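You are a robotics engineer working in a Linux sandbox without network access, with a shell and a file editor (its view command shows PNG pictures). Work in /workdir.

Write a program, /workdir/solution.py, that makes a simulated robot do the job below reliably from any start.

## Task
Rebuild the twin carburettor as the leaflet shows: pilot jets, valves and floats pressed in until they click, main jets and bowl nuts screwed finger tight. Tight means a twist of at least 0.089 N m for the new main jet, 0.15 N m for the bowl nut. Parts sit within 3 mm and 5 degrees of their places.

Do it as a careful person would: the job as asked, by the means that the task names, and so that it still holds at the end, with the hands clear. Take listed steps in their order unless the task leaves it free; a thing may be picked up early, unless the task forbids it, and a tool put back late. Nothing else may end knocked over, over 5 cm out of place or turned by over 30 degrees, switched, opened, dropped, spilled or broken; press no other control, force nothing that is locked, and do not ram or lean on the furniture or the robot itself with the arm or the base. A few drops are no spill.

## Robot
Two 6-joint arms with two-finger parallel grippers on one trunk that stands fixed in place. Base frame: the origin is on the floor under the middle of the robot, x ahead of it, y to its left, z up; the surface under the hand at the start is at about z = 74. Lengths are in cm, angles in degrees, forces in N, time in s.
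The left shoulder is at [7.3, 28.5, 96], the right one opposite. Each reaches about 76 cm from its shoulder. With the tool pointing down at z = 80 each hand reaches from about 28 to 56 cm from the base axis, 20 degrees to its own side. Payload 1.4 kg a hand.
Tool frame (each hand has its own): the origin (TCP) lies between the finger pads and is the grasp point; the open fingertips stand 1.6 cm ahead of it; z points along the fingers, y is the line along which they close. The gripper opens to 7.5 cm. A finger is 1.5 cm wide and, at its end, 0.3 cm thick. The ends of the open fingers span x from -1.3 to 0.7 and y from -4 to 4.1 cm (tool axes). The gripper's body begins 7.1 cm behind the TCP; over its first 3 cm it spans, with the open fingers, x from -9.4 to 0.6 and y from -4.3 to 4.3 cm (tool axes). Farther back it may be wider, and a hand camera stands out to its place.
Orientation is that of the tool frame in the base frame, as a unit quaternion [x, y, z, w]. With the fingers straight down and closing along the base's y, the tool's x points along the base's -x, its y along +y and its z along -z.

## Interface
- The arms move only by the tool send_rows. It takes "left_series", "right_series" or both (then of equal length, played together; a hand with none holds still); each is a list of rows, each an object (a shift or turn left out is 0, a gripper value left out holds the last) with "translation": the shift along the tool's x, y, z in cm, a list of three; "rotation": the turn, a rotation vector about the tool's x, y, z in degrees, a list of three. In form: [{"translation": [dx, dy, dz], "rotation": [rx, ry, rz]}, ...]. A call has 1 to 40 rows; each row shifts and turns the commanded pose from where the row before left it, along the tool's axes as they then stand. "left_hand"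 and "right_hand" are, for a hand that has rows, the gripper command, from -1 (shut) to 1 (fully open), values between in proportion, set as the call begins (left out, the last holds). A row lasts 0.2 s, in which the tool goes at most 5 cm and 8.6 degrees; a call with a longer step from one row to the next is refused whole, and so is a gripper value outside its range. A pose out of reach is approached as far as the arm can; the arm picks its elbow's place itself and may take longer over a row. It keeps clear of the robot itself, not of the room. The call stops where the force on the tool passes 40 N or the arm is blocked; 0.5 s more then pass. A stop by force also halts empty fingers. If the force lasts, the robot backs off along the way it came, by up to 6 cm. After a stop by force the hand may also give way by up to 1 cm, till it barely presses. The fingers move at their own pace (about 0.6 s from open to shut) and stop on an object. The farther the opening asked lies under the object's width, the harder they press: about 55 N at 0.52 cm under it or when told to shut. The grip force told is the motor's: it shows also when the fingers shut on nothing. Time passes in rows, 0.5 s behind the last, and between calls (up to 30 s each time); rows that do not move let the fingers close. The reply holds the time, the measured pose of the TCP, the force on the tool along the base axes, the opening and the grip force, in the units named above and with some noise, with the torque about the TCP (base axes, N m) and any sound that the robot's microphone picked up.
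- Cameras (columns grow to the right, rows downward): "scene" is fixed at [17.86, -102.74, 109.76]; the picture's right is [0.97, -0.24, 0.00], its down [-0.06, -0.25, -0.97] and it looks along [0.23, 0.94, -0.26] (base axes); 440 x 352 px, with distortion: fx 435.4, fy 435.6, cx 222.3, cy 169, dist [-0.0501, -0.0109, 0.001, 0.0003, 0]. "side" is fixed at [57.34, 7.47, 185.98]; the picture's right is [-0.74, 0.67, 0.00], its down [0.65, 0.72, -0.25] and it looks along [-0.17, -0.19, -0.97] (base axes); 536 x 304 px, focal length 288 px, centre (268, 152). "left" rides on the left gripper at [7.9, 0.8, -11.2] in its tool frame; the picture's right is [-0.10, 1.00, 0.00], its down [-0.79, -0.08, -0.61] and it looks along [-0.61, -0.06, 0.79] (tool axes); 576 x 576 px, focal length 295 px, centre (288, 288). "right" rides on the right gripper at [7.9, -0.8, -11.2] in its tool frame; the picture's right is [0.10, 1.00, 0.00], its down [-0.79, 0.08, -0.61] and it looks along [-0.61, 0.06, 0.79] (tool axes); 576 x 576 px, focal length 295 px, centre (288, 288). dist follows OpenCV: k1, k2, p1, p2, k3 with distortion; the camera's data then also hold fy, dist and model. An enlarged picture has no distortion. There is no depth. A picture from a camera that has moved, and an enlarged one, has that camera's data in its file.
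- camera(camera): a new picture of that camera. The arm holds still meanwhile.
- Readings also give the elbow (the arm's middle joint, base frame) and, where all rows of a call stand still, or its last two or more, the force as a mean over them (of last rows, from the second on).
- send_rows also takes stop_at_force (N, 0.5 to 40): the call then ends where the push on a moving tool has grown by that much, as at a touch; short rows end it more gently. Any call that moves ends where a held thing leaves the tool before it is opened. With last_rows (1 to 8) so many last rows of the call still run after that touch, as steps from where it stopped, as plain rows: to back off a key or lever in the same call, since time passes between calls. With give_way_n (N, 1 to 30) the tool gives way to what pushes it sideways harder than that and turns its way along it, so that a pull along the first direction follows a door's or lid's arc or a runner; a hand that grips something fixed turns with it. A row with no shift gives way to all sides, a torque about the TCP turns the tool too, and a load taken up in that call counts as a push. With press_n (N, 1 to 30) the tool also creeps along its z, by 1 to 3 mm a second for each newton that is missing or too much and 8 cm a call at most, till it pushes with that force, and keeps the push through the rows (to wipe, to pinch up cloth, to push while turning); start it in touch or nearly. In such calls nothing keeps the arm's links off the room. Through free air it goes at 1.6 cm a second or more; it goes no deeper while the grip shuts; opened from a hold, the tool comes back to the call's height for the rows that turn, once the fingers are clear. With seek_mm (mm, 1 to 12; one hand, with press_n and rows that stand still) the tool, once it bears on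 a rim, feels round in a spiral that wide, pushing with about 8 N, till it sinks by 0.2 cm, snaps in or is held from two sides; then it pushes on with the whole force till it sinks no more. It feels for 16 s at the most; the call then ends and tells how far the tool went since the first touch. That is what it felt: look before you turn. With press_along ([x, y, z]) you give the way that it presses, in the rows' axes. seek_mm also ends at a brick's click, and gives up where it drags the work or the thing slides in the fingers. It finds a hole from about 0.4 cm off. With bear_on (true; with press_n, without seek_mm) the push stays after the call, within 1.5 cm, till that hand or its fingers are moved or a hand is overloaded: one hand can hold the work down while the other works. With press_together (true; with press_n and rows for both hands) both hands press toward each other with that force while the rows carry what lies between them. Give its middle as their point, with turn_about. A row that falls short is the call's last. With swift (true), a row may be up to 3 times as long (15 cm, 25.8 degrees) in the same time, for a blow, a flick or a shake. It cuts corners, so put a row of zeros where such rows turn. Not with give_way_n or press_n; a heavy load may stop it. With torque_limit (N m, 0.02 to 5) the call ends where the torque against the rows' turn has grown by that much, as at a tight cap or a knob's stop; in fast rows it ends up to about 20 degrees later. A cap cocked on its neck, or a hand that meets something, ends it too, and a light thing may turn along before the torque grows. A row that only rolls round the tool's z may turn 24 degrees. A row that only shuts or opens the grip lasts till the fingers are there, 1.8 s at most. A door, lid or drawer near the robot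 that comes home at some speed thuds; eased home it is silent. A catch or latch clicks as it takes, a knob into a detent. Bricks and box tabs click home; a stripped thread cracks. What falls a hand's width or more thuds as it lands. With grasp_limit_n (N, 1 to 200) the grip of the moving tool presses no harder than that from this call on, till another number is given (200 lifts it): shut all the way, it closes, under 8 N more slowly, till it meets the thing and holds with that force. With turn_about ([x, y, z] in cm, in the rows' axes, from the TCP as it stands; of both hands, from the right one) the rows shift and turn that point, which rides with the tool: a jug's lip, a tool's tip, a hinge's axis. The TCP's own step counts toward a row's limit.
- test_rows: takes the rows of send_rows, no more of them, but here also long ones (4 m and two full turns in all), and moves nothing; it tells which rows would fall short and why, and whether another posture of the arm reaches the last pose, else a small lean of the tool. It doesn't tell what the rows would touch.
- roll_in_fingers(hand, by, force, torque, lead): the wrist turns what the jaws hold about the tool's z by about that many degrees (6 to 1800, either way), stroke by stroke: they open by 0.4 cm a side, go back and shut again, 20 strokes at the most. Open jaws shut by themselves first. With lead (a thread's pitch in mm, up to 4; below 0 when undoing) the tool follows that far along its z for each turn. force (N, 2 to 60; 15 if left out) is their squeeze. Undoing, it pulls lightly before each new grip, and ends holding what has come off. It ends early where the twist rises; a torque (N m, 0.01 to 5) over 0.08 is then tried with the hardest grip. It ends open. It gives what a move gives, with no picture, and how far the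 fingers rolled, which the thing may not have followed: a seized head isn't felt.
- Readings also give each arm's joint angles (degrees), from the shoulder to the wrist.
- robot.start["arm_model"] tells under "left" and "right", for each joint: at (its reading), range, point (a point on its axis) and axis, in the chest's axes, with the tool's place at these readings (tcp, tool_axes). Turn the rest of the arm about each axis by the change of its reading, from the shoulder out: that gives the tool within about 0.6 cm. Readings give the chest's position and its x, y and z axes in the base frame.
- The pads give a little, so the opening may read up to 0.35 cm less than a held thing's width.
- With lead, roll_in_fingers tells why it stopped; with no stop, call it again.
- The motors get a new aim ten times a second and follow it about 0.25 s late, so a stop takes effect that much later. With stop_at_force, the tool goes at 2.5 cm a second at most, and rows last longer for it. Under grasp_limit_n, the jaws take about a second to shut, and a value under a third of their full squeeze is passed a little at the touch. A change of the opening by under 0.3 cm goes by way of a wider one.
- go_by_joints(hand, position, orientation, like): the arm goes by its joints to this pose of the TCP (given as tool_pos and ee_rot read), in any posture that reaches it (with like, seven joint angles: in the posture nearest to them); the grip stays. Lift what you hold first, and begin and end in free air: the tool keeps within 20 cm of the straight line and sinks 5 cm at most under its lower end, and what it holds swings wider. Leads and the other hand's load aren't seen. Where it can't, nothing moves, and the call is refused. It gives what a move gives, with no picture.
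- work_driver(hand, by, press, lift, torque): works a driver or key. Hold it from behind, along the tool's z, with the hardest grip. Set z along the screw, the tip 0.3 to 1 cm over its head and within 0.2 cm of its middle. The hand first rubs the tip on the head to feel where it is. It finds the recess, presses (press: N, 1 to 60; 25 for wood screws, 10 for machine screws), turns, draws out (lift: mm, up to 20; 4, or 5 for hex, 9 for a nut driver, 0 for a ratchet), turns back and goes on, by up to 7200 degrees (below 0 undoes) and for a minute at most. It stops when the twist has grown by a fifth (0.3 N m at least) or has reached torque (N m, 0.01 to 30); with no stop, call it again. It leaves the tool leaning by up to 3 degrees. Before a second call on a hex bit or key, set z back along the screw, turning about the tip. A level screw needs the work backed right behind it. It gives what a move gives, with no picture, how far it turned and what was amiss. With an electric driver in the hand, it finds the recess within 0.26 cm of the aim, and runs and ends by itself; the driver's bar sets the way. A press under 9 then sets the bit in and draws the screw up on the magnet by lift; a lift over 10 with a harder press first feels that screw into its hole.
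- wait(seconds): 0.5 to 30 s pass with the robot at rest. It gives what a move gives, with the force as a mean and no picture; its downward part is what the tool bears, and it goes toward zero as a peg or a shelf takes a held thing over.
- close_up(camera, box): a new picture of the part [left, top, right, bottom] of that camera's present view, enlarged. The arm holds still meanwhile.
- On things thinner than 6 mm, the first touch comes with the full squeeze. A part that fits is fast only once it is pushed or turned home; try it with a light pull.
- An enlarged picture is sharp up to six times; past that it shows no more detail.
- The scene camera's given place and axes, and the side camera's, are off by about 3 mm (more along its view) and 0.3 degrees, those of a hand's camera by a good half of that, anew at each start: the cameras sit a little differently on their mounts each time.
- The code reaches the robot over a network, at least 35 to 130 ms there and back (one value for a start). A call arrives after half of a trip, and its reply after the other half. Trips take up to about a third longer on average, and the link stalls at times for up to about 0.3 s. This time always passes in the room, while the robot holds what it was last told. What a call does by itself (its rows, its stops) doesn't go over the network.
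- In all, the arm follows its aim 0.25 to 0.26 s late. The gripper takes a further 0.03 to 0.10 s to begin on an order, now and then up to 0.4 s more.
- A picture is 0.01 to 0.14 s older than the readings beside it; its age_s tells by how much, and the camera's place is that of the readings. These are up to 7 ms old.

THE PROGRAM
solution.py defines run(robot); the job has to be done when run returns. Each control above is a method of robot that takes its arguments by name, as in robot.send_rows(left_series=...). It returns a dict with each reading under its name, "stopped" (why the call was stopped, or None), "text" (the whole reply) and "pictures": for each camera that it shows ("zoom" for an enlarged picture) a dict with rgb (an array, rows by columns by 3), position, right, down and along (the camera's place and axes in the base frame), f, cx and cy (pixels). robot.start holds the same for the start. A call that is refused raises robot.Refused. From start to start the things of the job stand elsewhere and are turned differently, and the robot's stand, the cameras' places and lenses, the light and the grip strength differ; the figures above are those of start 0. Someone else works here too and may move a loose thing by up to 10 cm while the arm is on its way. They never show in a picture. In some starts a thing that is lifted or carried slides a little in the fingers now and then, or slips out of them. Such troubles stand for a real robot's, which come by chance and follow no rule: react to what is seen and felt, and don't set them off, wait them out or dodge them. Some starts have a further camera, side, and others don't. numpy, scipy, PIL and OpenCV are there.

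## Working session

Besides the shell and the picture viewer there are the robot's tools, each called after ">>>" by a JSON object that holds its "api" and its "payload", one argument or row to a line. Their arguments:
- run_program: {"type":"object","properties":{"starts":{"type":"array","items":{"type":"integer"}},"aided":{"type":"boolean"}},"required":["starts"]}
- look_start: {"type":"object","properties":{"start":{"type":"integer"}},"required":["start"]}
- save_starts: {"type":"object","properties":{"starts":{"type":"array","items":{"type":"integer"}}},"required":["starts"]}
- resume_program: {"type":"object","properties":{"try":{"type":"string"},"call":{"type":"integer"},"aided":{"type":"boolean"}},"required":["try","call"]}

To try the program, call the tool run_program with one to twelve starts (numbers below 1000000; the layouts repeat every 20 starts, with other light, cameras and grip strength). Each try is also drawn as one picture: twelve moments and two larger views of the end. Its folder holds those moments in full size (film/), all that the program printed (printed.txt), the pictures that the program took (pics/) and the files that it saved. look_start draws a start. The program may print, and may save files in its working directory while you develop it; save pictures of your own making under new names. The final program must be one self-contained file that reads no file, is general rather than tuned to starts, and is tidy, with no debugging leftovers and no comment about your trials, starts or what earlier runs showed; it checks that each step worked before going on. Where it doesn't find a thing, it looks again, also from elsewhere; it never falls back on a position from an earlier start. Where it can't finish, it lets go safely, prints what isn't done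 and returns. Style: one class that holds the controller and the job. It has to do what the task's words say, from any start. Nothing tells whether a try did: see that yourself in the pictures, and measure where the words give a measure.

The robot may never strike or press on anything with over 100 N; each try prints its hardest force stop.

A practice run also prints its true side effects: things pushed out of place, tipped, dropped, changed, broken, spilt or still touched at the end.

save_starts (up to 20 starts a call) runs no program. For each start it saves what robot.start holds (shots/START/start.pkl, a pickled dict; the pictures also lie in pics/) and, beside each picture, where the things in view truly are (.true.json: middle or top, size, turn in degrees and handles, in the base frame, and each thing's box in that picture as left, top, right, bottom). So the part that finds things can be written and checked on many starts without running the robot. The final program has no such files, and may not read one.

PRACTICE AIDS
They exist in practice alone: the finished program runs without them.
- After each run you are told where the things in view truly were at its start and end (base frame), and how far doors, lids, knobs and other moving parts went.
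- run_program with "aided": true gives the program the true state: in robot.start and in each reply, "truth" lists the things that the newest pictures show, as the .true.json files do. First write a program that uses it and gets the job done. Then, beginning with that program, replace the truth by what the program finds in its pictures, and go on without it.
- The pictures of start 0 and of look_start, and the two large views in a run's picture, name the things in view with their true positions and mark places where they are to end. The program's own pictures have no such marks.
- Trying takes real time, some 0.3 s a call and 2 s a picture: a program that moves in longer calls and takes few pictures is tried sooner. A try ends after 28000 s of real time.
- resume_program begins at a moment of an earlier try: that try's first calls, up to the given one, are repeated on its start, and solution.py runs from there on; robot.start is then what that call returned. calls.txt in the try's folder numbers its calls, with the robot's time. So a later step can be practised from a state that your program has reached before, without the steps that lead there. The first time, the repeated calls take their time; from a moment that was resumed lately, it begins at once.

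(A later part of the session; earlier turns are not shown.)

>>> {"api": "run_program", "payload": {
  "starts": [1,2,3,4,5,6,7,8,9],
  "aided": true
}}

```text
start 1: the program ran to its end; ended at 99 s after 52 calls; force stops 0; side effects: none; picture: runs/012_start1/film.png
truly, at the start (base frame, cm): twin carburettor middle [47.2, -1.5, 80.2], turned -98.0 degrees; emulsion tube middle [26.4, 2.2, 75.6], turned 69.0 degrees; bowl gasket middle [47.8, 19.0, 75.9], turned -90.0 degrees; carburettor bowl middle [51.7, 35.6, 76.3], turned -177.0 degrees; emulsion tube middle [26.9, 12.8, 75.6], turned -176.0 degrees; bowl gasket middle [47.8, -31.0, 75.9], turned -90.0 degrees; carburettor bowl middle [47.8, -21.0, 76.5], turned -90.0 degrees; new main jet middle [32.2, 26.2, 77.5], turned -90.0 degrees; new pilot jet middle [27.7, 34.6, 75.1], turned -110.0 degrees; float valve middle [31.4, 5.9, 74.9], turned 146.0 degrees; carburettor float middle [40.3, 29.9, 76.0], turned 29.0 degrees; bowl nut middle [29.3, -3.9, 75.9], turned 84.0 degrees; new main jet middle [32.2, -23.8, 77.5], turned -90.0 degrees; new pilot jet middle [37.0, -13.9, 75.1], turned 106.0 degrees; float valve middle [26.7, -32.1, 74.9], turned -56.0 degrees; carburettor float middle [31.7, -43.4, 75.2], turned -136.0 degrees
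truly, at the end (base frame, cm): twin carburettor middle [47.2, -1.5, 80.2], turned -98.0 degrees; emulsion tube middle [26.4, 2.2, 75.6], turned 69.0 degrees; bowl gasket middle [47.8, 19.0, 75.9], turned -90.0 degrees; carburettor bowl middle [51.7, 35.6, 76.3], turned -177.0 degrees; emulsion tube middle [26.9, 12.8, 75.6], turned -176.0 degrees; bowl gasket middle [47.8, -31.0, 75.9], turned -90.0 degrees; carburettor bowl middle [47.8, -21.0, 76.5], turned -90.0 degrees; new main jet middle [32.2, 26.2, 77.5], turned -90.0 degrees; new pilot jet middle [27.7, 34.6, 75.1], turned -110.0 degrees; float valve middle [31.4, 5.9, 74.9], turned 146.0 degrees; carburettor float middle [40.3, 29.9, 76.0], turned 29.0 degrees; bowl nut middle [29.3, -3.9, 75.9], turned 84.0 degrees; new main jet middle [32.2, -23.8, 77.5], turned -90.0 degrees; new pilot jet middle [37.0, -13.9, 75.1], turned 106.0 degrees; float valve middle [26.7, -32.1, 74.9], turned -56.0 degrees; carburettor float middle [31.7, -43.4, 75.2], turned -136.0 degrees

start 2: the program ran to its end; ended at 94 s after 52 calls; force stops 0; side effects: none; picture: runs/012_start2/film.png
truly, at the start (base frame, cm): twin carburettor middle [44.1, -6.5, 80.2], turned 69.0 degrees; emulsion tube middle [22.0, 18.2, 75.6], turned 144.0 degrees; bowl gasket middle [42.8, 14.0, 75.9], turned -90.0 degrees; carburettor bowl middle [30.4, 36.9, 75.7], turned -70.0 degrees; emulsion tube middle [34.4, -43.9, 75.6], turned 176.0 degrees; bowl gasket middle [42.8, -36.0, 75.9], turned -90.0 degrees; carburettor bowl middle [42.8, -26.0, 76.5], turned -90.0 degrees; new main jet middle [27.2, 21.2, 77.5], turned -90.0 degrees; new pilot jet middle [30.1, -4.0, 75.1], turned -13.0 degrees; float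 valve middle [23.5, 22.7, 74.9], turned -20.0 degrees; carburettor float middle [28.4, 3.2, 75.2], turned 36.0 degrees; bowl nut middle [30.9, 24.8, 76.7], turned 162.0 degrees; new main jet middle [27.2, -28.8, 77.5], turned -90.0 degrees; new pilot jet middle [29.7, -10.6, 75.1], turned 164.0 degrees; float valve middle [37.8, -46.1, 74.9], turned 123.0 degrees; carburettor float middle [33.0, -26.0, 76.0], turned -90.0 degrees
truly, at the end (base frame, cm): twin carburettor middle [44.1, -6.5, 80.2], turned 69.0 degrees; emulsion tube middle [22.0, 18.2, 75.6], turned 144.0 degrees; bowl gasket middle [42.8, 14.0, 75.9], turned -90.0 degrees; carburettor bowl middle [30.4, 36.9, 75.7], turned -70.0 degrees; emulsion tube middle [34.4, -43.9, 75.6], turned 176.0 degrees; bowl gasket middle [42.8, -36.0, 75.9], turned -90.0 degrees; carburettor bowl middle [42.8, -26.0, 76.5], turned -90.0 degrees; new main jet middle [27.2, 21.2, 77.5], turned -90.0 degrees; new pilot jet middle [30.1, -4.0, 75.1], turned -13.0 degrees; float valve middle [23.5, 22.7, 74.9], turned -20.0 degrees; carburettor float middle [28.4, 3.2, 75.2], turned 36.0 degrees; bowl nut middle [30.9, 24.8, 76.7], turned 162.0 degrees; new main jet middle [27.2, -28.8, 77.5], turned -90.0 degrees; new pilot jet middle [29.7, -10.6, 75.1], turned 164.0 degrees; float valve middle [37.8, -46.1, 74.9], turned 123.0 degrees; carburettor float middle [33.0, -26.0, 76.0], turned -90.0 degrees

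start 3: the program ran to its end; ended at 94 s after 52 calls; force stops 0; side effects: none; picture: runs/012_start3/film.png
truly, at the start (base frame, cm): twin carburettor middle [54.0, -10.7, 80.2], turned -97.0 degrees; emulsion tube middle [37.5, 4.2, 76.4], turned 42.0 degrees; bowl gasket middle [52.8, 9.0, 75.9], turned -90.0 degrees; carburettor bowl middle [56.8, 25.3, 76.3], turned -166.0 degrees; emulsion tube middle [40.9, -8.8, 75.6], turned -144.0 degrees; bowl gasket middle [52.8, -41.0, 75.9], turned -90.0 degrees; carburettor bowl middle [53.2, -28.9, 76.5], turned 104.0 degrees; new main jet middle [37.2, 16.2, 77.5], turned -90.0 degrees; new pilot jet middle [45.7, 16.8, 75.9], turned -95.0 degrees; float valve middle [49.0, 14.6, 75.7], turned 140.0 degrees; carburettor float middle [44.6, 31.5, 75.2], turned -170.0 degrees; bowl nut middle [44.0, 21.1, 76.7], turned -121.0 degrees; new main jet middle [37.2, -33.8, 77.5], turned -90.0 degrees; new pilot jet middle [39.8, -43.9, 75.9], turned 35.0 degrees; float valve middle [44.3, -36.6, 75.7], turned -57.0 degrees; carburettor float middle [36.1, -18.2, 75.2], turned 157.0 degrees
truly, at the end (base frame, cm): twin carburettor middle [54.0, -10.7, 80.2], turned -97.0 degrees; emulsion tube middle [37.5, 4.2, 76.4], turned 42.0 degrees; bowl gasket middle [52.8, 9.0, 75.9], turned -90.0 degrees; carburettor bowl middle [56.8, 25.3, 76.3], turned -166.0 degrees; bowl gasket middle [52.8, -41.0, 75.9], turned -90.0 degrees; carburettor bowl middle [53.2, -28.9, 76.5], turned 104.0 degrees; new main jet middle [37.2, 16.2, 77.5], turned -90.0 degrees; new pilot jet middle [45.7, 16.8, 75.9], turned -95.0 degrees; float valve middle [49.0, 14.6, 75.7], turned 140.0 degrees; carburettor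 float middle [44.6, 31.5, 75.2], turned -170.0 degrees; bowl nut middle [44.0, 21.1, 76.7], turned -121.0 degrees; new main jet middle [37.2, -33.8, 77.5], turned -90.0 degrees; new pilot jet middle [39.8, -43.9, 75.9], turned 35.0 degrees; float valve middle [44.3, -36.6, 75.7], turned -57.0 degrees; carburettor float middle [36.1, -18.2, 75.2], turned 157.0 degrees; bowl nut middle [54.1, -52.2, 75.9], turned -54.0 degrees

start 4: the program ran to its end; ended at 99 s after 52 calls; force stops 0; side effects: none; picture: runs/012_start4/film.png
truly, at the start (base frame, cm): twin carburettor middle [30.8, -6.3, 80.2], turned -23.0 degrees; emulsion tube middle [30.3, 6.2, 75.6], turned 155.0 degrees; bowl gasket middle [37.1, 13.7, 75.9], turned -89.0 degrees; carburettor bowl middle [36.9, 23.7, 76.5], turned -89.0 degrees; emulsion tube middle [18.2, -40.1, 75.6], turned -47.0 degrees; bowl gasket middle [37.8, -36.0, 75.9], turned -90.0 degrees; carburettor bowl middle [41.0, -24.3, 76.5], turned -21.0 degrees; new main jet middle [21.4, 20.7, 77.5], turned -89.0 degrees; new pilot jet middle [18.9, 12.6, 75.1], turned 95.0 degrees; float valve middle [35.0, 30.2, 74.9], turned 38.0 degrees; carburettor float middle [26.3, 21.2, 76.0], turned -176.0 degrees; bowl nut middle [26.6, 9.4, 76.7], turned 83.0 degrees; new main jet middle [22.2, -28.8, 77.5], turned -90.0 degrees; new pilot jet middle [25.0, -37.8, 75.9], turned -47.0 degrees; float valve middle [21.2, -45.8, 74.9], turned 48.0 degrees; carburettor float middle [35.3, -44.0, 75.5], turned 171.0 degrees
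truly, at the end (base frame, cm): twin carburettor middle [30.8, -6.3, 80.2], turned -23.0 degrees; emulsion tube middle [30.3, 6.2, 75.6], turned 155.0 degrees; bowl gasket middle [37.1, 13.7, 75.9], turned -89.0 degrees; carburettor bowl middle [36.9, 23.7, 76.5], turned -89.0 degrees; emulsion tube middle [18.2, -40.1, 75.6], turned -47.0 degrees; bowl gasket middle [37.8, -36.0, 75.9], turned -90.0 degrees; carburettor bowl middle [41.0, -24.3, 76.5], turned -21.0 degrees; new main jet middle [21.4, 20.7, 77.5], turned -89.0 degrees; new pilot jet middle [18.9, 12.6, 75.1], turned 95.0 degrees; float valve middle [35.0, 30.2, 74.9], turned 38.0 degrees; carburettor float middle [26.3, 21.2, 76.0], turned -176.0 degrees; bowl nut middle [26.6, 9.4, 76.7], turned 83.0 degrees; new main jet middle [22.2, -28.8, 77.5], turned -90.0 degrees; new pilot jet middle [25.0, -37.8, 75.9], turned -47.0 degrees; float valve middle [21.2, -45.8, 74.9], turned 48.0 degrees; carburettor float middle [35.3, -44.0, 75.5], turned 171.0 degrees

start 5: the program ran to its end; ended at 95 s after 52 calls; force stops 0; side effects: none; picture: runs/012_start5/film.png
truly, at the start (base frame, cm): twin carburettor middle [47.5, -9.8, 80.2], turned -83.0 degrees; emulsion tube middle [31.7, 26.6, 75.6], turned -132.0 degrees; bowl gasket middle [47.8, 9.0, 75.9], turned -90.0 degrees; carburettor bowl middle [51.8, 24.1, 76.4], turned -179.0 degrees; emulsion tube middle [37.4, -13.7, 75.6], turned 171.0 degrees; bowl gasket middle [48.8, -40.6, 75.9], turned -94.0 degrees; carburettor bowl middle [50.5, -27.7, 76.5], turned 100.0 degrees; new main jet middle [32.2, 16.2, 77.5], turned -90.0 degrees; new pilot jet middle [38.8, 27.9, 75.1], turned 147.0 degrees; float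 valve middle [36.6, -3.3, 74.9], turned -7.0 degrees; carburettor float middle [38.1, 19.0, 76.0], turned -90.0 degrees; bowl nut middle [31.3, -12.9, 75.9], turned 104.0 degrees; new main jet middle [33.6, -32.4, 77.5], turned -94.0 degrees; new pilot jet middle [26.4, -33.3, 75.1], turned 152.0 degrees; float valve middle [38.3, -50.9, 74.9], turned -17.0 degrees; carburettor float middle [39.6, -30.0, 76.0], turned -94.0 degrees
truly, at the end (base frame, cm): twin carburettor middle [47.5, -9.8, 80.2], turned -83.0 degrees; emulsion tube middle [31.7, 26.6, 75.6], turned -132.0 degrees; bowl gasket middle [47.8, 9.0, 75.9], turned -90.0 degrees; carburettor bowl middle [51.8, 24.1, 76.4], turned -179.0 degrees; emulsion tube middle [37.4, -13.7, 75.6], turned 171.0 degrees; bowl gasket middle [48.8, -40.6, 75.9], turned -94.0 degrees; carburettor bowl middle [50.5, -27.7, 76.5], turned 100.0 degrees; new main jet middle [32.2, 16.2, 77.5], turned -90.0 degrees; new pilot jet middle [38.8, 27.9, 75.1], turned 147.0 degrees; float valve middle [36.6, -3.3, 74.9], turned -7.0 degrees; carburettor float middle [38.1, 19.0, 76.0], turned -90.0 degrees; bowl nut middle [31.3, -12.9, 75.9], turned 104.0 degrees; new main jet middle [33.6, -32.4, 77.5], turned -94.0 degrees; new pilot jet middle [26.4, -33.3, 75.1], turned 152.0 degrees; float valve middle [38.3, -50.9, 74.9], turned -17.0 degrees; carburettor float middle [39.6, -30.0, 76.0], turned -94.0 degrees

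start 6: the program ran to its end; ended at 95 s after 52 calls; force stops 0; side effects: none; picture: runs/012_start6/film.png
truly, at the start (base frame, cm): twin carburettor middle [55.6, -11.5, 80.2], turned -92.0 degrees; emulsion tube middle [39.5, 2.1, 74.5], turned 155.0 degrees; bowl gasket middle [52.8, 9.0, 75.9], turned -90.0 degrees; carburettor bowl middle [52.6, 30.8, 75.7], turned -131.0 degrees; emulsion tube middle [41.8, -20.9, 75.6], turned -61.0 degrees; bowl gasket middle [52.8, -41.0, 75.9], turned -90.0 degrees; carburettor bowl middle [40.2, -49.4, 76.2], turned -169.0 degrees; new main jet middle [37.2, 16.2, 77.5], turned -90.0 degrees; new pilot jet middle [32.8, -0.2, 75.1], turned 56.0 degrees; float valve middle [48.2, 15.5, 75.7], turned 95.0 degrees; carburettor float middle [35.4, 30.3, 75.2], turned -171.0 degrees; bowl nut middle [41.4, -0.3, 75.9], turned -127.0 degrees; new main jet middle [37.2, -33.8, 77.5], turned -90.0 degrees; new pilot jet middle [31.8, -35.6, 75.1], turned 71.0 degrees; float valve middle [46.7, -49.5, 74.9], turned 135.0 degrees; carburettor float middle [39.6, -12.7, 75.2], turned -164.0 degrees
truly, at the end (base frame, cm): twin carburettor middle [55.6, -11.5, 80.2], turned -92.0 degrees; emulsion tube middle [39.5, 2.1, 74.5], turned 155.0 degrees; bowl gasket middle [52.8, 9.0, 75.9], turned -90.0 degrees; carburettor bowl middle [52.6, 30.8, 75.7], turned -131.0 degrees; emulsion tube middle [41.8, -20.9, 75.6], turned -61.0 degrees; bowl gasket middle [52.8, -41.0, 75.9], turned -90.0 degrees; carburettor bowl middle [40.2, -49.4, 76.2], turned -169.0 degrees; new main jet middle [37.2, 16.2, 77.5], turned -90.0 degrees; new pilot jet middle [32.8, -0.2, 75.1], turned 56.0 degrees;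 float valve middle [48.2, 15.5, 75.7], turned 95.0 degrees; carburettor float middle [35.4, 30.3, 75.2], turned -171.0 degrees; bowl nut middle [41.4, -0.3, 75.9], turned -127.0 degrees; new main jet middle [37.2, -33.8, 77.5], turned -90.0 degrees; new pilot jet middle [31.8, -35.6, 75.1], turned 71.0 degrees; float valve middle [46.7, -49.5, 74.9], turned 135.0 degrees; carburettor float middle [39.6, -12.7, 75.2], turned -164.0 degrees

start 7: the program ran to its end; ended at 98 s after 52 calls; force stops 0; side effects: none; picture: runs/012_start7/film.png
truly, at the start (base frame, cm): twin carburettor middle [41.0, -6.0, 80.2], turned -90.0 degrees; emulsion tube middle [32.2, 10.4, 76.4], turned -70.0 degrees; bowl gasket middle [42.8, 14.0, 75.9], turned -90.0 degrees; carburettor bowl middle [33.0, 30.5, 76.3], turned 82.0 degrees; emulsion tube middle [35.5, -25.1, 76.4], turned -136.0 degrees; bowl gasket middle [42.8, -36.0, 75.9], turned -90.0 degrees; carburettor bowl middle [46.5, -24.7, 76.5], turned 149.0 degrees; new main jet middle [27.2, 21.2, 77.5], turned -90.0 degrees; new pilot jet middle [46.2, 7.3, 75.1], turned -138.0 degrees; float valve middle [22.9, 20.3, 74.9], turned 72.0 degrees; carburettor float middle [27.4, 5.1, 75.2], turned -168.0 degrees; bowl nut middle [34.4, 19.1, 76.7], turned -107.0 degrees; new main jet middle [27.2, -28.8, 77.5], turned -90.0 degrees; new pilot jet middle [42.0, -42.1, 75.1], turned 106.0 degrees; float valve middle [22.4, -29.2, 74.9], turned 61.0 degrees; carburettor float middle [38.5, -49.5, 75.2], turned 135.0 degrees
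truly, at the end (base frame, cm): twin carburettor middle [41.0, -6.0, 80.2], turned -90.0 degrees; emulsion tube middle [32.2, 10.4, 76.4], turned -70.0 degrees; bowl gasket middle [42.8, 14.0, 75.9], turned -90.0 degrees; carburettor bowl middle [33.0, 30.5, 76.3], turned 82.0 degrees; emulsion tube middle [35.5, -25.1, 76.4], turned -136.0 degrees; bowl gasket middle [42.8, -36.0, 75.9], turned -90.0 degrees; carburettor bowl middle [46.5, -24.7, 76.5], turned 149.0 degrees; new main jet middle [27.2, 21.2, 77.5], turned -90.0 degrees; new pilot jet middle [46.2, 7.3, 75.1], turned -138.0 degrees; float valve middle [22.9, 20.3, 74.9], turned 72.0 degrees; carburettor float middle [27.4, 5.1, 75.2], turned -168.0 degrees; bowl nut middle [34.4, 19.1, 76.7], turned -107.0 degrees; new main jet middle [27.2, -28.8, 77.5], turned -90.0 degrees; new pilot jet middle [42.0, -42.1, 75.1], turned 106.0 degrees; float valve middle [22.4, -29.2, 74.9], turned 61.0 degrees; carburettor float middle [38.5, -49.5, 75.2], turned 135.0 degrees

start 8: the program ran to its end; ended at 96 s after 52 calls; force stops 0; side effects: none; picture: runs/012_start8/film.png
truly, at the start (base frame, cm): twin carburettor middle [44.9, -10.0, 80.2], turned -95.0 degrees; emulsion tube middle [21.4, 19.3, 75.6], turned -164.0 degrees; bowl gasket middle [42.8, 9.0, 75.9], turned -90.0 degrees; carburettor bowl middle [30.3, -6.8, 75.7], turned -150.0 degrees; emulsion tube middle [27.0, -49.8, 75.6], turned -24.0 degrees; bowl gasket middle [41.4, -40.8, 75.9], turned -87.0 degrees; carburettor bowl middle [42.2, -26.6, 76.5], turned 91.0 degrees; new main jet middle [27.2, 16.2, 77.5], turned -90.0 degrees; new pilot jet middle [30.5, 27.8, 75.1], turned -141.0 degrees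; float valve middle [30.2, 10.9, 75.7], turned 38.0 degrees; carburettor float middle [45.3, 19.6, 76.0], turned 155.0 degrees; bowl nut middle [22.1, 5.3, 75.9], turned -56.0 degrees; new main jet middle [25.4, -34.4, 77.5], turned -87.0 degrees; new pilot jet middle [26.3, -15.6, 75.1], turned 104.0 degrees; float valve middle [30.1, -50.4, 74.5], turned -174.0 degrees; carburettor float middle [31.2, -31.3, 76.0], turned -87.0 degrees
truly, at the end (base frame, cm): twin carburettor middle [44.9, -10.0, 80.2], turned -95.0 degrees; emulsion tube middle [21.4, 19.3, 75.6], turned -164.0 degrees; bowl gasket middle [42.8, 9.0, 75.9], turned -90.0 degrees; carburettor bowl middle [30.3, -6.8, 75.7], turned -150.0 degrees; emulsion tube middle [27.0, -49.8, 75.6], turned -24.0 degrees; bowl gasket middle [41.4, -40.8, 75.9], turned -87.0 degrees; carburettor bowl middle [42.2, -26.6, 76.5], turned 91.0 degrees; new main jet middle [27.2, 16.2, 77.5], turned -90.0 degrees; new pilot jet middle [30.5, 27.8, 75.1], turned -141.0 degrees; float valve middle [30.2, 10.9, 75.7], turned 38.0 degrees; carburettor float middle [45.3, 19.6, 76.0], turned 155.0 degrees; bowl nut middle [22.1, 5.3, 75.9], turned -56.0 degrees; new main jet middle [25.4, -34.4, 77.5], turned -87.0 degrees; new pilot jet middle [26.3, -15.6, 75.1], turned 104.0 degrees; float valve middle [30.1, -50.4, 74.5], turned -174.0 degrees; carburettor float middle [31.2, -31.3, 76.0], turned -87.0 degrees

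start 9: the program ran to its end; ended at 96 s after 52 calls; force stops 0; side effects: none; picture: runs/012_start9/film.png
truly, at the start (base frame, cm): twin carburettor middle [39.8, 3.4, 80.2], turned -177.0 degrees; emulsion tube middle [30.3, 13.6, 76.7], turned -109.0 degrees; bowl gasket middle [47.7, 17.3, 75.9], turned -92.0 degrees; carburettor bowl middle [41.9, 40.1, 75.7], turned -40.0 degrees; emulsion tube middle [29.2, -16.0, 75.6], turned 96.0 degrees; bowl gasket middle [47.8, -31.0, 75.9], turned -90.0 degrees; carburettor bowl middle [47.6, -11.8, 76.2], turned 60.0 degrees; new main jet middle [32.4, 25.1, 77.5], turned -92.0 degrees; new pilot jet middle [26.7, 19.6, 75.1], turned -52.0 degrees; float valve middle [36.8, 28.8, 75.7], turned -1.0 degrees; carburettor float middle [49.1, 24.7, 76.0], turned 85.0 degrees; bowl nut middle [37.4, 23.9, 76.7], turned 23.0 degrees; new main jet middle [32.2, -23.8, 77.5], turned -90.0 degrees; new pilot jet middle [36.7, -6.0, 75.1], turned 140.0 degrees; float valve middle [37.4, -25.6, 75.7], turned 51.0 degrees; carburettor float middle [31.2, -38.0, 75.6], turned 103.0 degrees
truly, at the end (base frame, cm): twin carburettor middle [39.8, 3.4, 80.2], turned -177.0 degrees; emulsion tube middle [30.3, 13.6, 76.7], turned -109.0 degrees; bowl gasket middle [47.7, 17.3, 75.9], turned -92.0 degrees; carburettor bowl middle [41.9, 40.1, 75.7], turned -40.0 degrees; emulsion tube middle [29.2, -16.0, 75.6], turned 96.0 degrees; bowl gasket middle [47.8, -31.0, 75.9], turned -90.0 degrees; carburettor bowl middle [47.6, -11.8, 76.2], turned 60.0 degrees; new main jet middle [32.4, 25.1, 77.5], turned -92.0 degrees; new pilot jet middle [26.7, 19.6, 75.1], turned -52.0 degrees; float valve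 middle [36.8, 28.8, 75.7], turned -1.0 degrees; carburettor float middle [49.1, 24.7, 76.0], turned 85.0 degrees; bowl nut middle [37.4, 23.9, 76.7], turned 23.0 degrees; new main jet middle [32.2, -23.8, 77.5], turned -90.0 degrees; float valve middle [37.4, -25.6, 75.7], turned 51.0 degrees; carburettor float middle [31.2, -38.0, 75.6], turned 103.0 degrees; bowl nut middle [30.9, -7.3, 75.9], turned 146.0 degrees
```

```bash
cd /workdir && for d in runs/012_*; do echo $d; cat $d/log.txt | cut -c1-150; done
```

```text
runs/012_start1
gap 0.0665248250227354 68.71808648109436 2.6710224 162
[-0.47  1.38 -1.21  1.91 -0.39 -0.36 -0.05  0.3   0.05 -0.1  -0.88 -0.    0.31  0.07  0.23] [-0.01 -0.13  0.02]
[-0.73  0.73 -1.86  4.29 -0.19  0.81  0.05 -0.3  -0.42 -0.07 -0.25 -0.    0.22  0.18 -0.13] [-0.17 -0.14 -0.1 ]
runs/012_start2
   # 1 send_rows None ['head pan, tilt: [0.2, 62.5]']
   # 2 send_rows None ['head pan, tilt: [0.2, 62.5]']
   # 3 send_rows None ['head pan, tilt: [0.2, 62.5]']
   # 6 send_rows None ['head pan, tilt: [0.2, 62.5]']
   # 9 send_rows None ['head pan, tilt: [0.2, 62.5]']
   # 12 send_rows None ['head pan, tilt: [0.2, 62.5]']
   # 15 send_rows None ['head pan, tilt: [0.2, 62.5]']
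   # 18 send_rows None ['head pan, tilt: [0.2, 62.5]']
   # 21 send_rows None ['head pan, tilt: [0.2, 62.5]']
   # 24 send_rows None ['head pan, tilt: [0.2, 62.5]']
   # 27 send_rows None ['head pan, tilt: [0.2, 62.5]']
   # 28 send_rows None ['head pan, tilt: [0.2, 62.5]']
   # 31 send_rows None ['head pan, tilt: [0.2, 62.5]']
   # 34 send_rows None ['head pan, tilt: [0.2, 62.5]']
   # 37 send_rows None ['head pan, tilt: [0.2, 62.5]']
   # 40 send_rows None ['head pan, tilt: [0.2, 62.5]']
   # 43 send_rows None ['head pan, tilt: [0.2, 62.5]']
   # 46 send_rows None ['head pan, tilt: [0.2, 62.5]']
   # 49 send_rows None ['head pan, tilt: [0.2, 62.5]']
   # 52 send_rows None ['head pan, tilt: [0.2, 62.5]']
gap 0.06032857935105525 66.45431613922119 2.79715742 162
[-1.66  1.39 -0.64 -3.48 -0.57 -3.63 -0.16  0.45  0.34 -0.2  -1.12 -0.    0.22 -0.    0.2 ] [-0.34  0.06  0.15]
[-2.64  0.33  0.33  0.76  2.06  0.42  0.16 -0.45  0.05 -0.12 -0.55 -0.   -0.01 -0.01  0.04] [-0.1   0.29 -0.09]
runs/012_start3
gap 0.05946207434822019 66.61192107200623 2.760190094 162
[-0.47  0.95 -0.3  -1.09 -0.07  1.56 -0.03  0.06  0.17  0.01 -0.91 -0.    0.33 -0.03  0.14] [-0.12  0.14  0.03]
[-0.41  0.79 -0.19  0.3  -1.04  2.13  0.03 -0.06  0.02 -0.01 -0.83 -0.   -0.07 -0.09  0.24] [ 0.09  0.26 -0.14]
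runs/012_start4
gap 0.04261107630039705 68.93744969367981 2.652985375 162
[-1.54  1.35 -1.36 -0.52  2.28  2.16 -0.1  -0.16 -0.06 -0.15 -1.   -0.    0.28  0.01  0.11] [ 0.21  0.15 -0.39]
[-1.15  1.11 -1.    2.05  0.51 -3.88  0.1   0.16 -0.16 -0.17 -0.74 -0.   -0.15 -0.   -0.2 ] [ 0.27  0.05 -0.41]
runs/012_start5
gap 0.056130414340541744 63.1131865978241 3.008058261 162
[ 0.55  1.36 -1.3  -1.24 -1.19  2.68  0.04  0.23  0.12  0.04 -0.93  0.    0.3   0.01  0.11] [-0.27 -0.15 -0.05]
[ 0.44  0.87 -0.01 -3.19 -1.07  3.28 -0.04 -0.23  0.32  0.07 -0.92  0.    0.17  0.08  0.03] [-0.1  -0.05 -0.33]
runs/012_start6
gap 0.04608757161062495 62.90152645111084 3.111962811 162
[-0.44  1.05 -0.73 -1.15  1.48 -1.76 -0.03  0.12  0.16  0.03 -0.74 -0.    0.14 -0.11  0.16] [ 0.11 -0.03  0.42]
[-0.29  1.12 -0.29 -0.88  0.41  0.82  0.03 -0.12  0.13 -0.06 -1.02 -0.   -0.12 -0.11  0.09] [ 0.31  0.03 -0.32]
runs/012_start7
gap 0.056118503725068936 63.88905620574951 2.904638284 163
[-0.11  0.83 -0.63  1.3   0.18 -1.32 -0.02  0.45 -0.18  0.03 -0.8  -0.   -0.03  0.1   0.1 ] [ 0.09 -0.16 -0.03]
[-0.48  0.7  -0.47  1.59  1.57  5.01  0.02 -0.45 -0.02 -0.19 -0.53 -0.    0.2   0.13 -0.26] [ 0.06  0.09 -0.04]
runs/012_start8
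gap 0.04708707794831992 62.705317974090576 2.974210248 162
[-1.01  1.    0.   -3.49 -2.06  4.13 -0.13  0.47  0.56 -0.   -0.91 -0.    0.3   0.09  0.09] [ 0.06 -0.17 -0.05]
[-2.4   0.57 -0.01  0.9   2.96  0.96  0.13 -0.47  0.22 -0.43 -0.5  -0.    0.2   0.14 -0.16] [ 0.14 -0.07 -0.08]
runs/012_start9
gap 0.048321770642775035 62.98104763031006 2.956290387 162
[-1.38  0.7  -0.63 -4.17  0.27 -2.55 -0.13  0.21  0.24  0.03 -0.45 -0.    0.2  -0.1   0.16] [ 0.18 -0.12  0.03]
[-2.11  1.04 -0.8   0.6   1.72  0.81  0.13 -0.21 -0.15 -0.19 -0.92 -0.    0.18  0.09 -0.05] [-0.06  0.13 -0.03]
```

>>> {"api": "run_program", "payload": {
  "starts": [10,11,12,13,14,15,16,17,18],
  "aided": true
}}

```text
start 10: the program ran to its end; ended at 94 s after 52 calls; force stops 0; side effects: none; picture: runs/013_start10/film.png
truly, at the start (base frame, cm): twin carburettor middle [46.2, 0.5, 80.2], turned -89.0 degrees; emulsion tube middle [37.8, 20.9, 76.4], turned -87.0 degrees; bowl gasket middle [47.8, 19.0, 75.9], turned -90.0 degrees; carburettor bowl middle [50.6, 36.4, 76.3], turned 9.0 degrees; emulsion tube middle [50.5, -25.0, 76.4], turned 57.0 degrees; bowl gasket middle [47.8, -31.0, 75.9], turned -90.0 degrees; carburettor bowl middle [47.8, -17.4, 76.5], turned 93.0 degrees; new main jet middle [32.2, 26.2, 77.5], turned -90.0 degrees; new pilot jet middle [28.2, 37.8, 75.1], turned -158.0 degrees; float valve middle [36.8, 26.4, 75.7], turned -31.0 degrees; carburettor float middle [35.8, 39.9, 75.2], turned -123.0 degrees; bowl nut middle [32.5, -1.9, 75.9], turned -152.0 degrees; new main jet middle [32.2, -23.8, 77.5], turned -90.0 degrees; new pilot jet middle [26.2, 4.9, 75.1], turned 155.0 degrees; float valve middle [29.8, -7.7, 74.9], turned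 108.0 degrees; carburettor float middle [48.1, -44.0, 75.2], turned -163.0 degrees
truly, at the end (base frame, cm): twin carburettor middle [46.2, 0.5, 80.2], turned -89.0 degrees; emulsion tube middle [37.8, 20.9, 76.4], turned -87.0 degrees; bowl gasket middle [47.8, 19.0, 75.9], turned -90.0 degrees; carburettor bowl middle [50.6, 36.4, 76.3], turned 9.0 degrees; emulsion tube middle [50.5, -25.0, 76.4], turned 57.0 degrees; bowl gasket middle [47.8, -31.0, 75.9], turned -90.0 degrees; carburettor bowl middle [47.8, -17.4, 76.5], turned 93.0 degrees; new main jet middle [32.2, 26.2, 77.5], turned -90.0 degrees; new pilot jet middle [28.2, 37.8, 75.1], turned -158.0 degrees; float valve middle [36.8, 26.4, 75.7], turned -31.0 degrees; carburettor float middle [35.8, 39.9, 75.2], turned -123.0 degrees; bowl nut middle [32.5, -1.9, 75.9], turned -152.0 degrees; new main jet middle [32.2, -23.8, 77.5], turned -90.0 degrees; new pilot jet middle [26.2, 4.9, 75.1], turned 155.0 degrees; float valve middle [29.8, -7.7, 74.9], turned 108.0 degrees; carburettor float middle [48.1, -44.0, 75.2], turned -163.0 degrees

start 11: the program ran to its end; ended at 95 s after 52 calls; force stops 0; side effects: none; picture: runs/013_start11/film.png
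truly, at the start (base frame, cm): twin carburettor middle [43.4, -11.0, 80.2], turned -86.0 degrees; emulsion tube middle [21.3, 26.7, 75.6], turned -16.0 degrees; bowl gasket middle [46.0, 12.9, 75.9], turned -91.0 degrees; carburettor bowl middle [46.2, 22.9, 76.5], turned -91.0 degrees; emulsion tube middle [21.7, -50.3, 75.6], turned 79.0 degrees; bowl gasket middle [43.9, -40.7, 75.9], turned -89.0 degrees; carburettor bowl middle [43.7, -30.7, 76.5], turned -89.0 degrees; new main jet middle [30.6, 20.4, 77.5], turned -91.0 degrees; new pilot jet middle [22.6, -12.7, 75.1], turned -107.0 degrees; float valve middle [26.9, -4.4, 74.9], turned -134.0 degrees; carburettor float middle [42.5, 30.8, 75.5], turned -6.0 degrees; bowl nut middle [26.6, 0.1, 75.9], turned -15.0 degrees; new main jet middle [28.2, -33.8, 77.5], turned -89.0 degrees; new pilot jet middle [23.3, -38.9, 75.1], turned -18.0 degrees; float valve middle [29.3, -50.1, 74.5], turned 1.0 degrees; carburettor float middle [33.5, -35.9, 76.0], turned -95.0 degrees
truly, at the end (base frame, cm): twin carburettor middle [43.4, -11.0, 80.2], turned -86.0 degrees; emulsion tube middle [21.3, 26.7, 75.6], turned -16.0 degrees; bowl gasket middle [46.0, 12.9, 75.9], turned -91.0 degrees; carburettor bowl middle [46.2, 22.9, 76.5], turned -91.0 degrees; emulsion tube middle [21.7, -50.3, 75.6], turned 79.0 degrees; bowl gasket middle [43.9, -40.7, 75.9], turned -89.0 degrees; carburettor bowl middle [43.7, -30.7, 76.5], turned -89.0 degrees; new main jet middle [30.6, 20.4, 77.5], turned -91.0 degrees; new pilot jet middle [22.6, -12.7, 75.1], turned -107.0 degrees; float valve middle [26.9, -4.4, 74.9], turned -134.0 degrees; carburettor float middle [42.5, 30.8, 75.5], turned -6.0 degrees; bowl nut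 middle [26.6, 0.1, 75.9], turned -15.0 degrees; new main jet middle [28.2, -33.8, 77.5], turned -89.0 degrees; new pilot jet middle [23.3, -38.9, 75.1], turned -18.0 degrees; float valve middle [29.3, -50.1, 74.5], turned 1.0 degrees; carburettor float middle [33.5, -35.9, 76.0], turned -95.0 degrees

start 12: the program ran to its end; ended at 94 s after 52 calls; force stops 0; side effects: none; picture: runs/013_start12/film.png
truly, at the start (base frame, cm): twin carburettor middle [41.3, -14.3, 80.2], turned -93.0 degrees; emulsion tube middle [23.0, -11.9, 75.6], turned -53.0 degrees; bowl gasket middle [42.8, 4.0, 75.9], turned -90.0 degrees; carburettor bowl middle [42.6, 23.5, 76.2], turned -178.0 degrees; emulsion tube middle [21.0, -39.2, 75.6], turned 174.0 degrees; bowl gasket middle [42.8, -46.0, 75.9], turned -90.0 degrees; carburettor bowl middle [27.6, -22.9, 75.7], turned 170.0 degrees; new main jet middle [27.2, 11.2, 77.5], turned -90.0 degrees; new pilot jet middle [30.3, 3.0, 75.2], turned -70.0 degrees; float valve middle [28.0, -3.3, 74.9], turned -81.0 degrees; carburettor float middle [27.8, 21.2, 75.5], turned 2.0 degrees; bowl nut middle [35.8, 28.7, 75.9], turned -113.0 degrees; new main jet middle [27.2, -38.8, 77.5], turned -90.0 degrees; new pilot jet middle [39.0, -28.9, 75.1], turned 7.0 degrees; float valve middle [36.7, -40.6, 75.7], turned -173.0 degrees; carburettor float middle [42.2, -35.2, 76.0], turned 121.0 degrees
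truly, at the end (base frame, cm): twin carburettor middle [41.3, -14.3, 80.2], turned -93.0 degrees; emulsion tube middle [23.0, -11.9, 75.6], turned -53.0 degrees; bowl gasket middle [42.8, 4.0, 75.9], turned -90.0 degrees; carburettor bowl middle [42.6, 23.5, 76.2], turned -178.0 degrees; emulsion tube middle [21.0, -39.2, 75.6], turned 174.0 degrees; bowl gasket middle [42.8, -46.0, 75.9], turned -90.0 degrees; carburettor bowl middle [27.6, -22.9, 75.7], turned 170.0 degrees; new main jet middle [27.2, 11.2, 77.5], turned -90.0 degrees; new pilot jet middle [30.3, 3.0, 75.2], turned -70.0 degrees; float valve middle [28.0, -3.3, 74.9], turned -81.0 degrees; carburettor float middle [27.8, 21.2, 75.5], turned 2.0 degrees; bowl nut middle [35.8, 28.7, 75.9], turned -113.0 degrees; new main jet middle [27.2, -38.8, 77.5], turned -90.0 degrees; new pilot jet middle [39.0, -28.9, 75.1], turned 7.0 degrees; float valve middle [36.7, -40.6, 75.7], turned -173.0 degrees; carburettor float middle [42.2, -35.2, 76.0], turned 121.0 degrees

start 13: the program ran to its end; ended at 97 s after 52 calls; force stops 0; side effects: none; picture: runs/013_start13/film.png
truly, at the start (base frame, cm): twin carburettor middle [42.2, -0.8, 80.2], turned -88.0 degrees; emulsion tube middle [29.6, 22.8, 76.4], turned 140.0 degrees; bowl gasket middle [42.8, 19.0, 75.9], turned -90.0 degrees; carburettor bowl middle [43.6, 35.1, 76.4], turned -167.0 degrees; emulsion tube middle [27.9, -40.3, 75.6], turned -113.0 degrees; bowl gasket middle [41.1, -30.3, 75.9], turned -85.0 degrees; carburettor bowl middle [40.2, -20.3, 76.5], turned -85.0 degrees; new main jet middle [27.2, 26.2, 77.5], turned -90.0 degrees; new pilot jet middle [24.7, 12.4, 75.1], turned -112.0 degrees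; float valve middle [36.5, 34.9, 74.9], turned -167.0 degrees; carburettor float middle [26.7, 40.4, 75.2], turned -96.0 degrees; bowl nut middle [27.6, 6.4, 75.9], turned -72.0 degrees; new main jet middle [25.0, -24.5, 77.5], turned -85.0 degrees; new pilot jet middle [35.5, -39.1, 75.1], turned 143.0 degrees; float valve middle [30.7, -29.6, 75.7], turned -83.0 degrees; carburettor float middle [25.7, -0.1, 75.2], turned 107.0 degrees
truly, at the end (base frame, cm): twin carburettor middle [42.2, -0.8, 80.2], turned -88.0 degrees; emulsion tube middle [29.6, 22.8, 76.4], turned 140.0 degrees; bowl gasket middle [42.8, 19.0, 75.9], turned -90.0 degrees; carburettor bowl middle [43.6, 35.1, 76.4], turned -167.0 degrees; emulsion tube middle [27.9, -40.3, 75.6], turned -113.0 degrees; bowl gasket middle [41.1, -30.3, 75.9], turned -85.0 degrees; carburettor bowl middle [40.2, -20.3, 76.5], turned -85.0 degrees; new main jet middle [27.2, 26.2, 77.5], turned -90.0 degrees; new pilot jet middle [24.7, 12.4, 75.1], turned -112.0 degrees; float valve middle [36.5, 34.9, 74.9], turned -167.0 degrees; carburettor float middle [26.7, 40.4, 75.2], turned -96.0 degrees; bowl nut middle [27.6, 6.4, 75.9], turned -72.0 degrees; new main jet middle [25.0, -24.5, 77.5], turned -85.0 degrees; new pilot jet middle [35.5, -39.1, 75.1], turned 143.0 degrees; float valve middle [30.7, -29.6, 75.7], turned -83.0 degrees; carburettor float middle [25.7, -0.1, 75.2], turned 107.0 degrees

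start 14: the program ran to its end; ended at 95 s after 52 calls; force stops 0; side effects: none; picture: runs/013_start14/film.png
truly, at the start (base frame, cm): twin carburettor middle [49.9, 4.1, 80.2], turned 104.0 degrees; emulsion tube middle [26.4, 38.9, 75.6], turned -147.0 degrees; bowl gasket middle [50.6, 26.0, 75.9], turned -97.0 degrees; carburettor bowl middle [45.4, 44.6, 76.3], turned 30.0 degrees; emulsion tube middle [30.8, 2.1, 75.6], turned -52.0 degrees; bowl gasket middle [49.5, -26.8, 75.9], turned -90.0 degrees; carburettor bowl middle [50.5, -16.8, 76.5], turned -113.0 degrees; new main jet middle [35.9, 35.0, 77.5], turned -97.0 degrees; new pilot jet middle [40.7, 30.1, 75.9], turned -6.0 degrees; float valve middle [29.4, 43.5, 74.9], turned 144.0 degrees; carburettor float middle [32.9, 15.1, 75.2], turned -89.0 degrees; bowl nut middle [42.6, 33.8, 76.7], turned -122.0 degrees; new main jet middle [33.9, -19.6, 77.5], turned -90.0 degrees; new pilot jet middle [27.7, 2.5, 75.1], turned -49.0 degrees; float valve middle [28.7, -26.4, 74.9], turned 20.0 degrees; carburettor float middle [39.7, -16.8, 76.0], turned -90.0 degrees
truly, at the end (base frame, cm): twin carburettor middle [49.9, 4.1, 80.2], turned 104.0 degrees; emulsion tube middle [26.4, 38.9, 75.6], turned -147.0 degrees; bowl gasket middle [50.6, 26.0, 75.9], turned -97.0 degrees; carburettor bowl middle [45.4, 44.6, 76.3], turned 30.0 degrees; emulsion tube middle [30.8, 2.1, 75.6], turned -52.0 degrees; bowl gasket middle [49.5, -26.8, 75.9], turned -90.0 degrees; carburettor bowl middle [50.5, -16.8, 76.5], turned -113.0 degrees; new main jet middle [35.9, 35.0, 77.5], turned -97.0 degrees; new pilot jet middle [40.7, 30.1, 75.9], turned -6.0 degrees; float valve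 middle [29.4, 43.5, 74.9], turned 144.0 degrees; carburettor float middle [32.9, 15.1, 75.2], turned -89.0 degrees; bowl nut middle [42.6, 33.8, 76.7], turned -122.0 degrees; new main jet middle [33.9, -19.6, 77.5], turned -90.0 degrees; new pilot jet middle [27.7, 2.5, 75.1], turned -49.0 degrees; float valve middle [28.7, -26.4, 74.9], turned 20.0 degrees; carburettor float middle [39.7, -16.8, 76.0], turned -90.0 degrees

start 15: the program ran to its end; ended at 94 s after 52 calls; force stops 0; side effects: none; picture: runs/013_start15/film.png
truly, at the start (base frame, cm): twin carburettor middle [45.1, -5.5, 80.2], turned -86.0 degrees; emulsion tube middle [45.8, 32.7, 75.6], turned 116.0 degrees; bowl gasket middle [47.8, 14.0, 75.9], turned -90.0 degrees; carburettor bowl middle [36.5, 31.9, 76.2], turned 82.0 degrees; emulsion tube middle [28.2, -33.7, 75.6], turned 93.0 degrees; bowl gasket middle [49.5, -36.6, 75.9], turned -90.0 degrees; carburettor bowl middle [47.1, -24.5, 76.5], turned -61.0 degrees; new main jet middle [32.2, 21.2, 77.5], turned -90.0 degrees; new pilot jet middle [47.5, 8.6, 75.1], turned 112.0 degrees; float valve middle [29.0, 1.1, 74.9], turned -47.0 degrees; carburettor float middle [51.9, 28.8, 75.7], turned -90.0 degrees; bowl nut middle [48.5, 20.8, 76.7], turned 153.0 degrees; new main jet middle [33.9, -29.3, 77.5], turned -90.0 degrees; new pilot jet middle [51.2, -42.3, 75.1], turned -116.0 degrees; float valve middle [30.0, -39.1, 74.5], turned 145.0 degrees; carburettor float middle [31.0, -11.9, 75.2], turned -160.0 degrees
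truly, at the end (base frame, cm): twin carburettor middle [45.1, -5.5, 80.2], turned -86.0 degrees; emulsion tube middle [45.8, 32.7, 75.6], turned 116.0 degrees; bowl gasket middle [47.8, 14.0, 75.9], turned -90.0 degrees; carburettor bowl middle [36.5, 31.9, 76.2], turned 82.0 degrees; emulsion tube middle [28.2, -33.7, 75.6], turned 93.0 degrees; bowl gasket middle [49.5, -36.6, 75.9], turned -90.0 degrees; carburettor bowl middle [47.1, -24.5, 76.5], turned -61.0 degrees; new main jet middle [32.2, 21.2, 77.5], turned -90.0 degrees; new pilot jet middle [47.5, 8.6, 75.1], turned 112.0 degrees; float valve middle [29.0, 1.1, 74.9], turned -47.0 degrees; carburettor float middle [51.9, 28.8, 75.7], turned -90.0 degrees; bowl nut middle [48.5, 20.8, 76.7], turned 153.0 degrees; new main jet middle [33.9, -29.3, 77.5], turned -90.0 degrees; new pilot jet middle [51.2, -42.3, 75.1], turned -116.0 degrees; float valve middle [30.0, -39.1, 74.5], turned 145.0 degrees; carburettor float middle [31.0, -11.9, 75.2], turned -160.0 degrees

start 16: the program ran to its end; ended at 95 s after 52 calls; force stops 0; side effects: none; picture: runs/013_start16/film.png
truly, at the start (base frame, cm): twin carburettor middle [39.2, -5.3, 80.2], turned -85.0 degrees; emulsion tube middle [28.3, -6.4, 75.6], turned 169.0 degrees; bowl gasket middle [43.1, 15.6, 75.9], turned -89.0 degrees; carburettor bowl middle [46.1, 30.3, 76.5], turned 132.0 degrees; emulsion tube middle [29.1, 3.5, 75.6], turned 171.0 degrees; bowl gasket middle [41.5, -33.7, 75.9], turned -88.0 degrees; carburettor bowl middle [41.2, -23.7, 76.5], turned -88.0 degrees; new main jet middle [27.3, 22.5, 77.5], turned -89.0 degrees; new pilot jet middle [29.4, -14.0, 75.1], turned -45.0 degrees; float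 valve middle [32.8, 20.4, 75.7], turned 77.0 degrees; carburettor float middle [26.1, 38.0, 75.2], turned -11.0 degrees; bowl nut middle [24.2, 0.4, 75.9], turned 15.0 degrees; new main jet middle [25.7, -26.9, 77.5], turned -88.0 degrees; new pilot jet middle [44.5, -39.1, 75.1], turned -113.0 degrees; float valve middle [37.4, -39.6, 74.5], turned 60.0 degrees; carburettor float middle [31.5, -24.0, 76.0], turned -88.0 degrees
truly, at the end (base frame, cm): twin carburettor middle [39.2, -5.3, 80.2], turned -85.0 degrees; emulsion tube middle [28.3, -6.4, 75.6], turned 169.0 degrees; bowl gasket middle [43.1, 15.6, 75.9], turned -89.0 degrees; carburettor bowl middle [46.1, 30.3, 76.5], turned 132.0 degrees; emulsion tube middle [29.1, 3.5, 75.6], turned 171.0 degrees; bowl gasket middle [41.5, -33.7, 75.9], turned -88.0 degrees; carburettor bowl middle [41.2, -23.7, 76.5], turned -88.0 degrees; new main jet middle [27.3, 22.5, 77.5], turned -89.0 degrees; new pilot jet middle [29.4, -14.0, 75.1], turned -45.0 degrees; float valve middle [32.8, 20.4, 75.7], turned 77.0 degrees; carburettor float middle [26.1, 38.0, 75.2], turned -11.0 degrees; bowl nut middle [24.2, 0.4, 75.9], turned 15.0 degrees; new main jet middle [25.7, -26.9, 77.5], turned -88.0 degrees; new pilot jet middle [44.5, -39.1, 75.1], turned -113.0 degrees; float valve middle [37.4, -39.6, 74.5], turned 60.0 degrees; carburettor float middle [31.5, -24.0, 76.0], turned -88.0 degrees

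start 17: the program ran to its end; ended at 99 s after 52 calls; force stops 0; side effects: none; picture: runs/013_start17/film.png
truly, at the start (base frame, cm): twin carburettor middle [53.8, 3.6, 80.2], turned -109.0 degrees; emulsion tube middle [49.1, 43.8, 75.6], turned 9.0 degrees; bowl gasket middle [52.8, 24.0, 75.9], turned -90.0 degrees; carburettor bowl middle [40.2, 49.1, 75.7], turned -174.0 degrees; emulsion tube middle [55.7, -13.0, 76.4], turned 168.0 degrees; bowl gasket middle [52.8, -26.0, 75.9], turned -90.0 degrees; carburettor bowl middle [40.1, -40.2, 75.7], turned -145.0 degrees; new main jet middle [37.2, 31.2, 77.5], turned -90.0 degrees; new pilot jet middle [33.9, 33.1, 75.1], turned -146.0 degrees; float valve middle [33.1, 28.5, 74.9], turned -79.0 degrees; carburettor float middle [35.7, 14.4, 75.2], turned -172.0 degrees; bowl nut middle [37.0, 7.4, 75.9], turned -157.0 degrees; new main jet middle [37.2, -18.8, 77.5], turned -90.0 degrees; new pilot jet middle [33.2, 7.6, 75.1], turned -116.0 degrees; float valve middle [32.6, -25.8, 74.5], turned 92.0 degrees; carburettor float middle [34.9, -1.1, 75.2], turned -173.0 degrees
truly, at the end (base frame, cm): twin carburettor middle [53.8, 3.6, 80.2], turned -109.0 degrees; emulsion tube middle [49.1, 43.8, 75.6], turned 9.0 degrees; bowl gasket middle [52.8, 24.0, 75.9], turned -90.0 degrees; carburettor bowl middle [40.2, 49.1, 75.7], turned -174.0 degrees; emulsion tube middle [55.7, -13.0, 76.4], turned 168.0 degrees; bowl gasket middle [52.8, -26.0, 75.9], turned -90.0 degrees; carburettor bowl middle [40.1, -40.2, 75.7], turned -145.0 degrees; new main jet middle [37.2, 31.2, 77.5], turned -90.0 degrees; new pilot jet middle [33.9, 33.1, 75.1], turned -146.0 degrees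; float valve middle [33.1, 28.5, 74.9], turned -79.0 degrees; carburettor float middle [35.7, 14.4, 75.2], turned -172.0 degrees; bowl nut middle [37.0, 7.4, 75.9], turned -157.0 degrees; new main jet middle [37.2, -18.8, 77.5], turned -90.0 degrees; new pilot jet middle [33.2, 7.6, 75.1], turned -116.0 degrees; float valve middle [32.6, -25.8, 74.5], turned 92.0 degrees; carburettor float middle [34.9, -1.1, 75.2], turned -173.0 degrees

start 18: the program ran to its end; ended at 99 s after 52 calls; force stops 0; side effects: none; picture: runs/013_start18/film.png
truly, at the start (base frame, cm): twin carburettor middle [42.6, -10.9, 80.2], turned -87.0 degrees; emulsion tube middle [26.7, -7.9, 75.6], turned -46.0 degrees; bowl gasket middle [43.3, 8.5, 75.9], turned -91.0 degrees; carburettor bowl middle [46.8, 20.2, 76.5], turned -58.0 degrees; emulsion tube middle [32.8, -0.8, 75.6], turned 93.0 degrees; bowl gasket middle [42.8, -41.0, 75.9], turned -90.0 degrees; carburettor bowl middle [42.8, -31.0, 76.5], turned -90.0 degrees; new main jet middle [27.8, 15.9, 77.5], turned -91.0 degrees; new pilot jet middle [32.0, 12.6, 75.9], turned 166.0 degrees; float valve middle [35.0, 15.3, 75.7], turned 62.0 degrees; carburettor float middle [33.5, 32.5, 75.2], turned -99.0 degrees; bowl nut middle [22.1, 21.6, 75.9], turned -139.0 degrees; new main jet middle [27.2, -33.8, 77.5], turned -90.0 degrees; new pilot jet middle [27.4, -24.5, 75.1], turned -34.0 degrees; float valve middle [23.6, -44.9, 74.9], turned -5.0 degrees; carburettor float middle [24.7, -17.0, 75.2], turned 130.0 degrees
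truly, at the end (base frame, cm): twin carburettor middle [42.6, -10.9, 80.2], turned -87.0 degrees; emulsion tube middle [26.7, -7.9, 75.6], turned -46.0 degrees; bowl gasket middle [43.3, 8.5, 75.9], turned -91.0 degrees; carburettor bowl middle [46.8, 20.2, 76.5], turned -58.0 degrees; emulsion tube middle [32.8, -0.8, 75.6], turned 93.0 degrees; bowl gasket middle [42.8, -41.0, 75.9], turned -90.0 degrees; carburettor bowl middle [42.8, -31.0, 76.5], turned -90.0 degrees; new main jet middle [27.8, 15.9, 77.5], turned -91.0 degrees; new pilot jet middle [32.0, 12.6, 75.9], turned 166.0 degrees; float valve middle [35.0, 15.3, 75.7], turned 62.0 degrees; carburettor float middle [33.5, 32.5, 75.2], turned -99.0 degrees; bowl nut middle [22.1, 21.6, 75.9], turned -139.0 degrees; new main jet middle [27.2, -33.8, 77.5], turned -90.0 degrees; new pilot jet middle [27.4, -24.5, 75.1], turned -34.0 degrees; float valve middle [23.6, -44.9, 74.9], turned -5.0 degrees; carburettor float middle [24.7, -17.0, 75.2], turned 130.0 degrees
```

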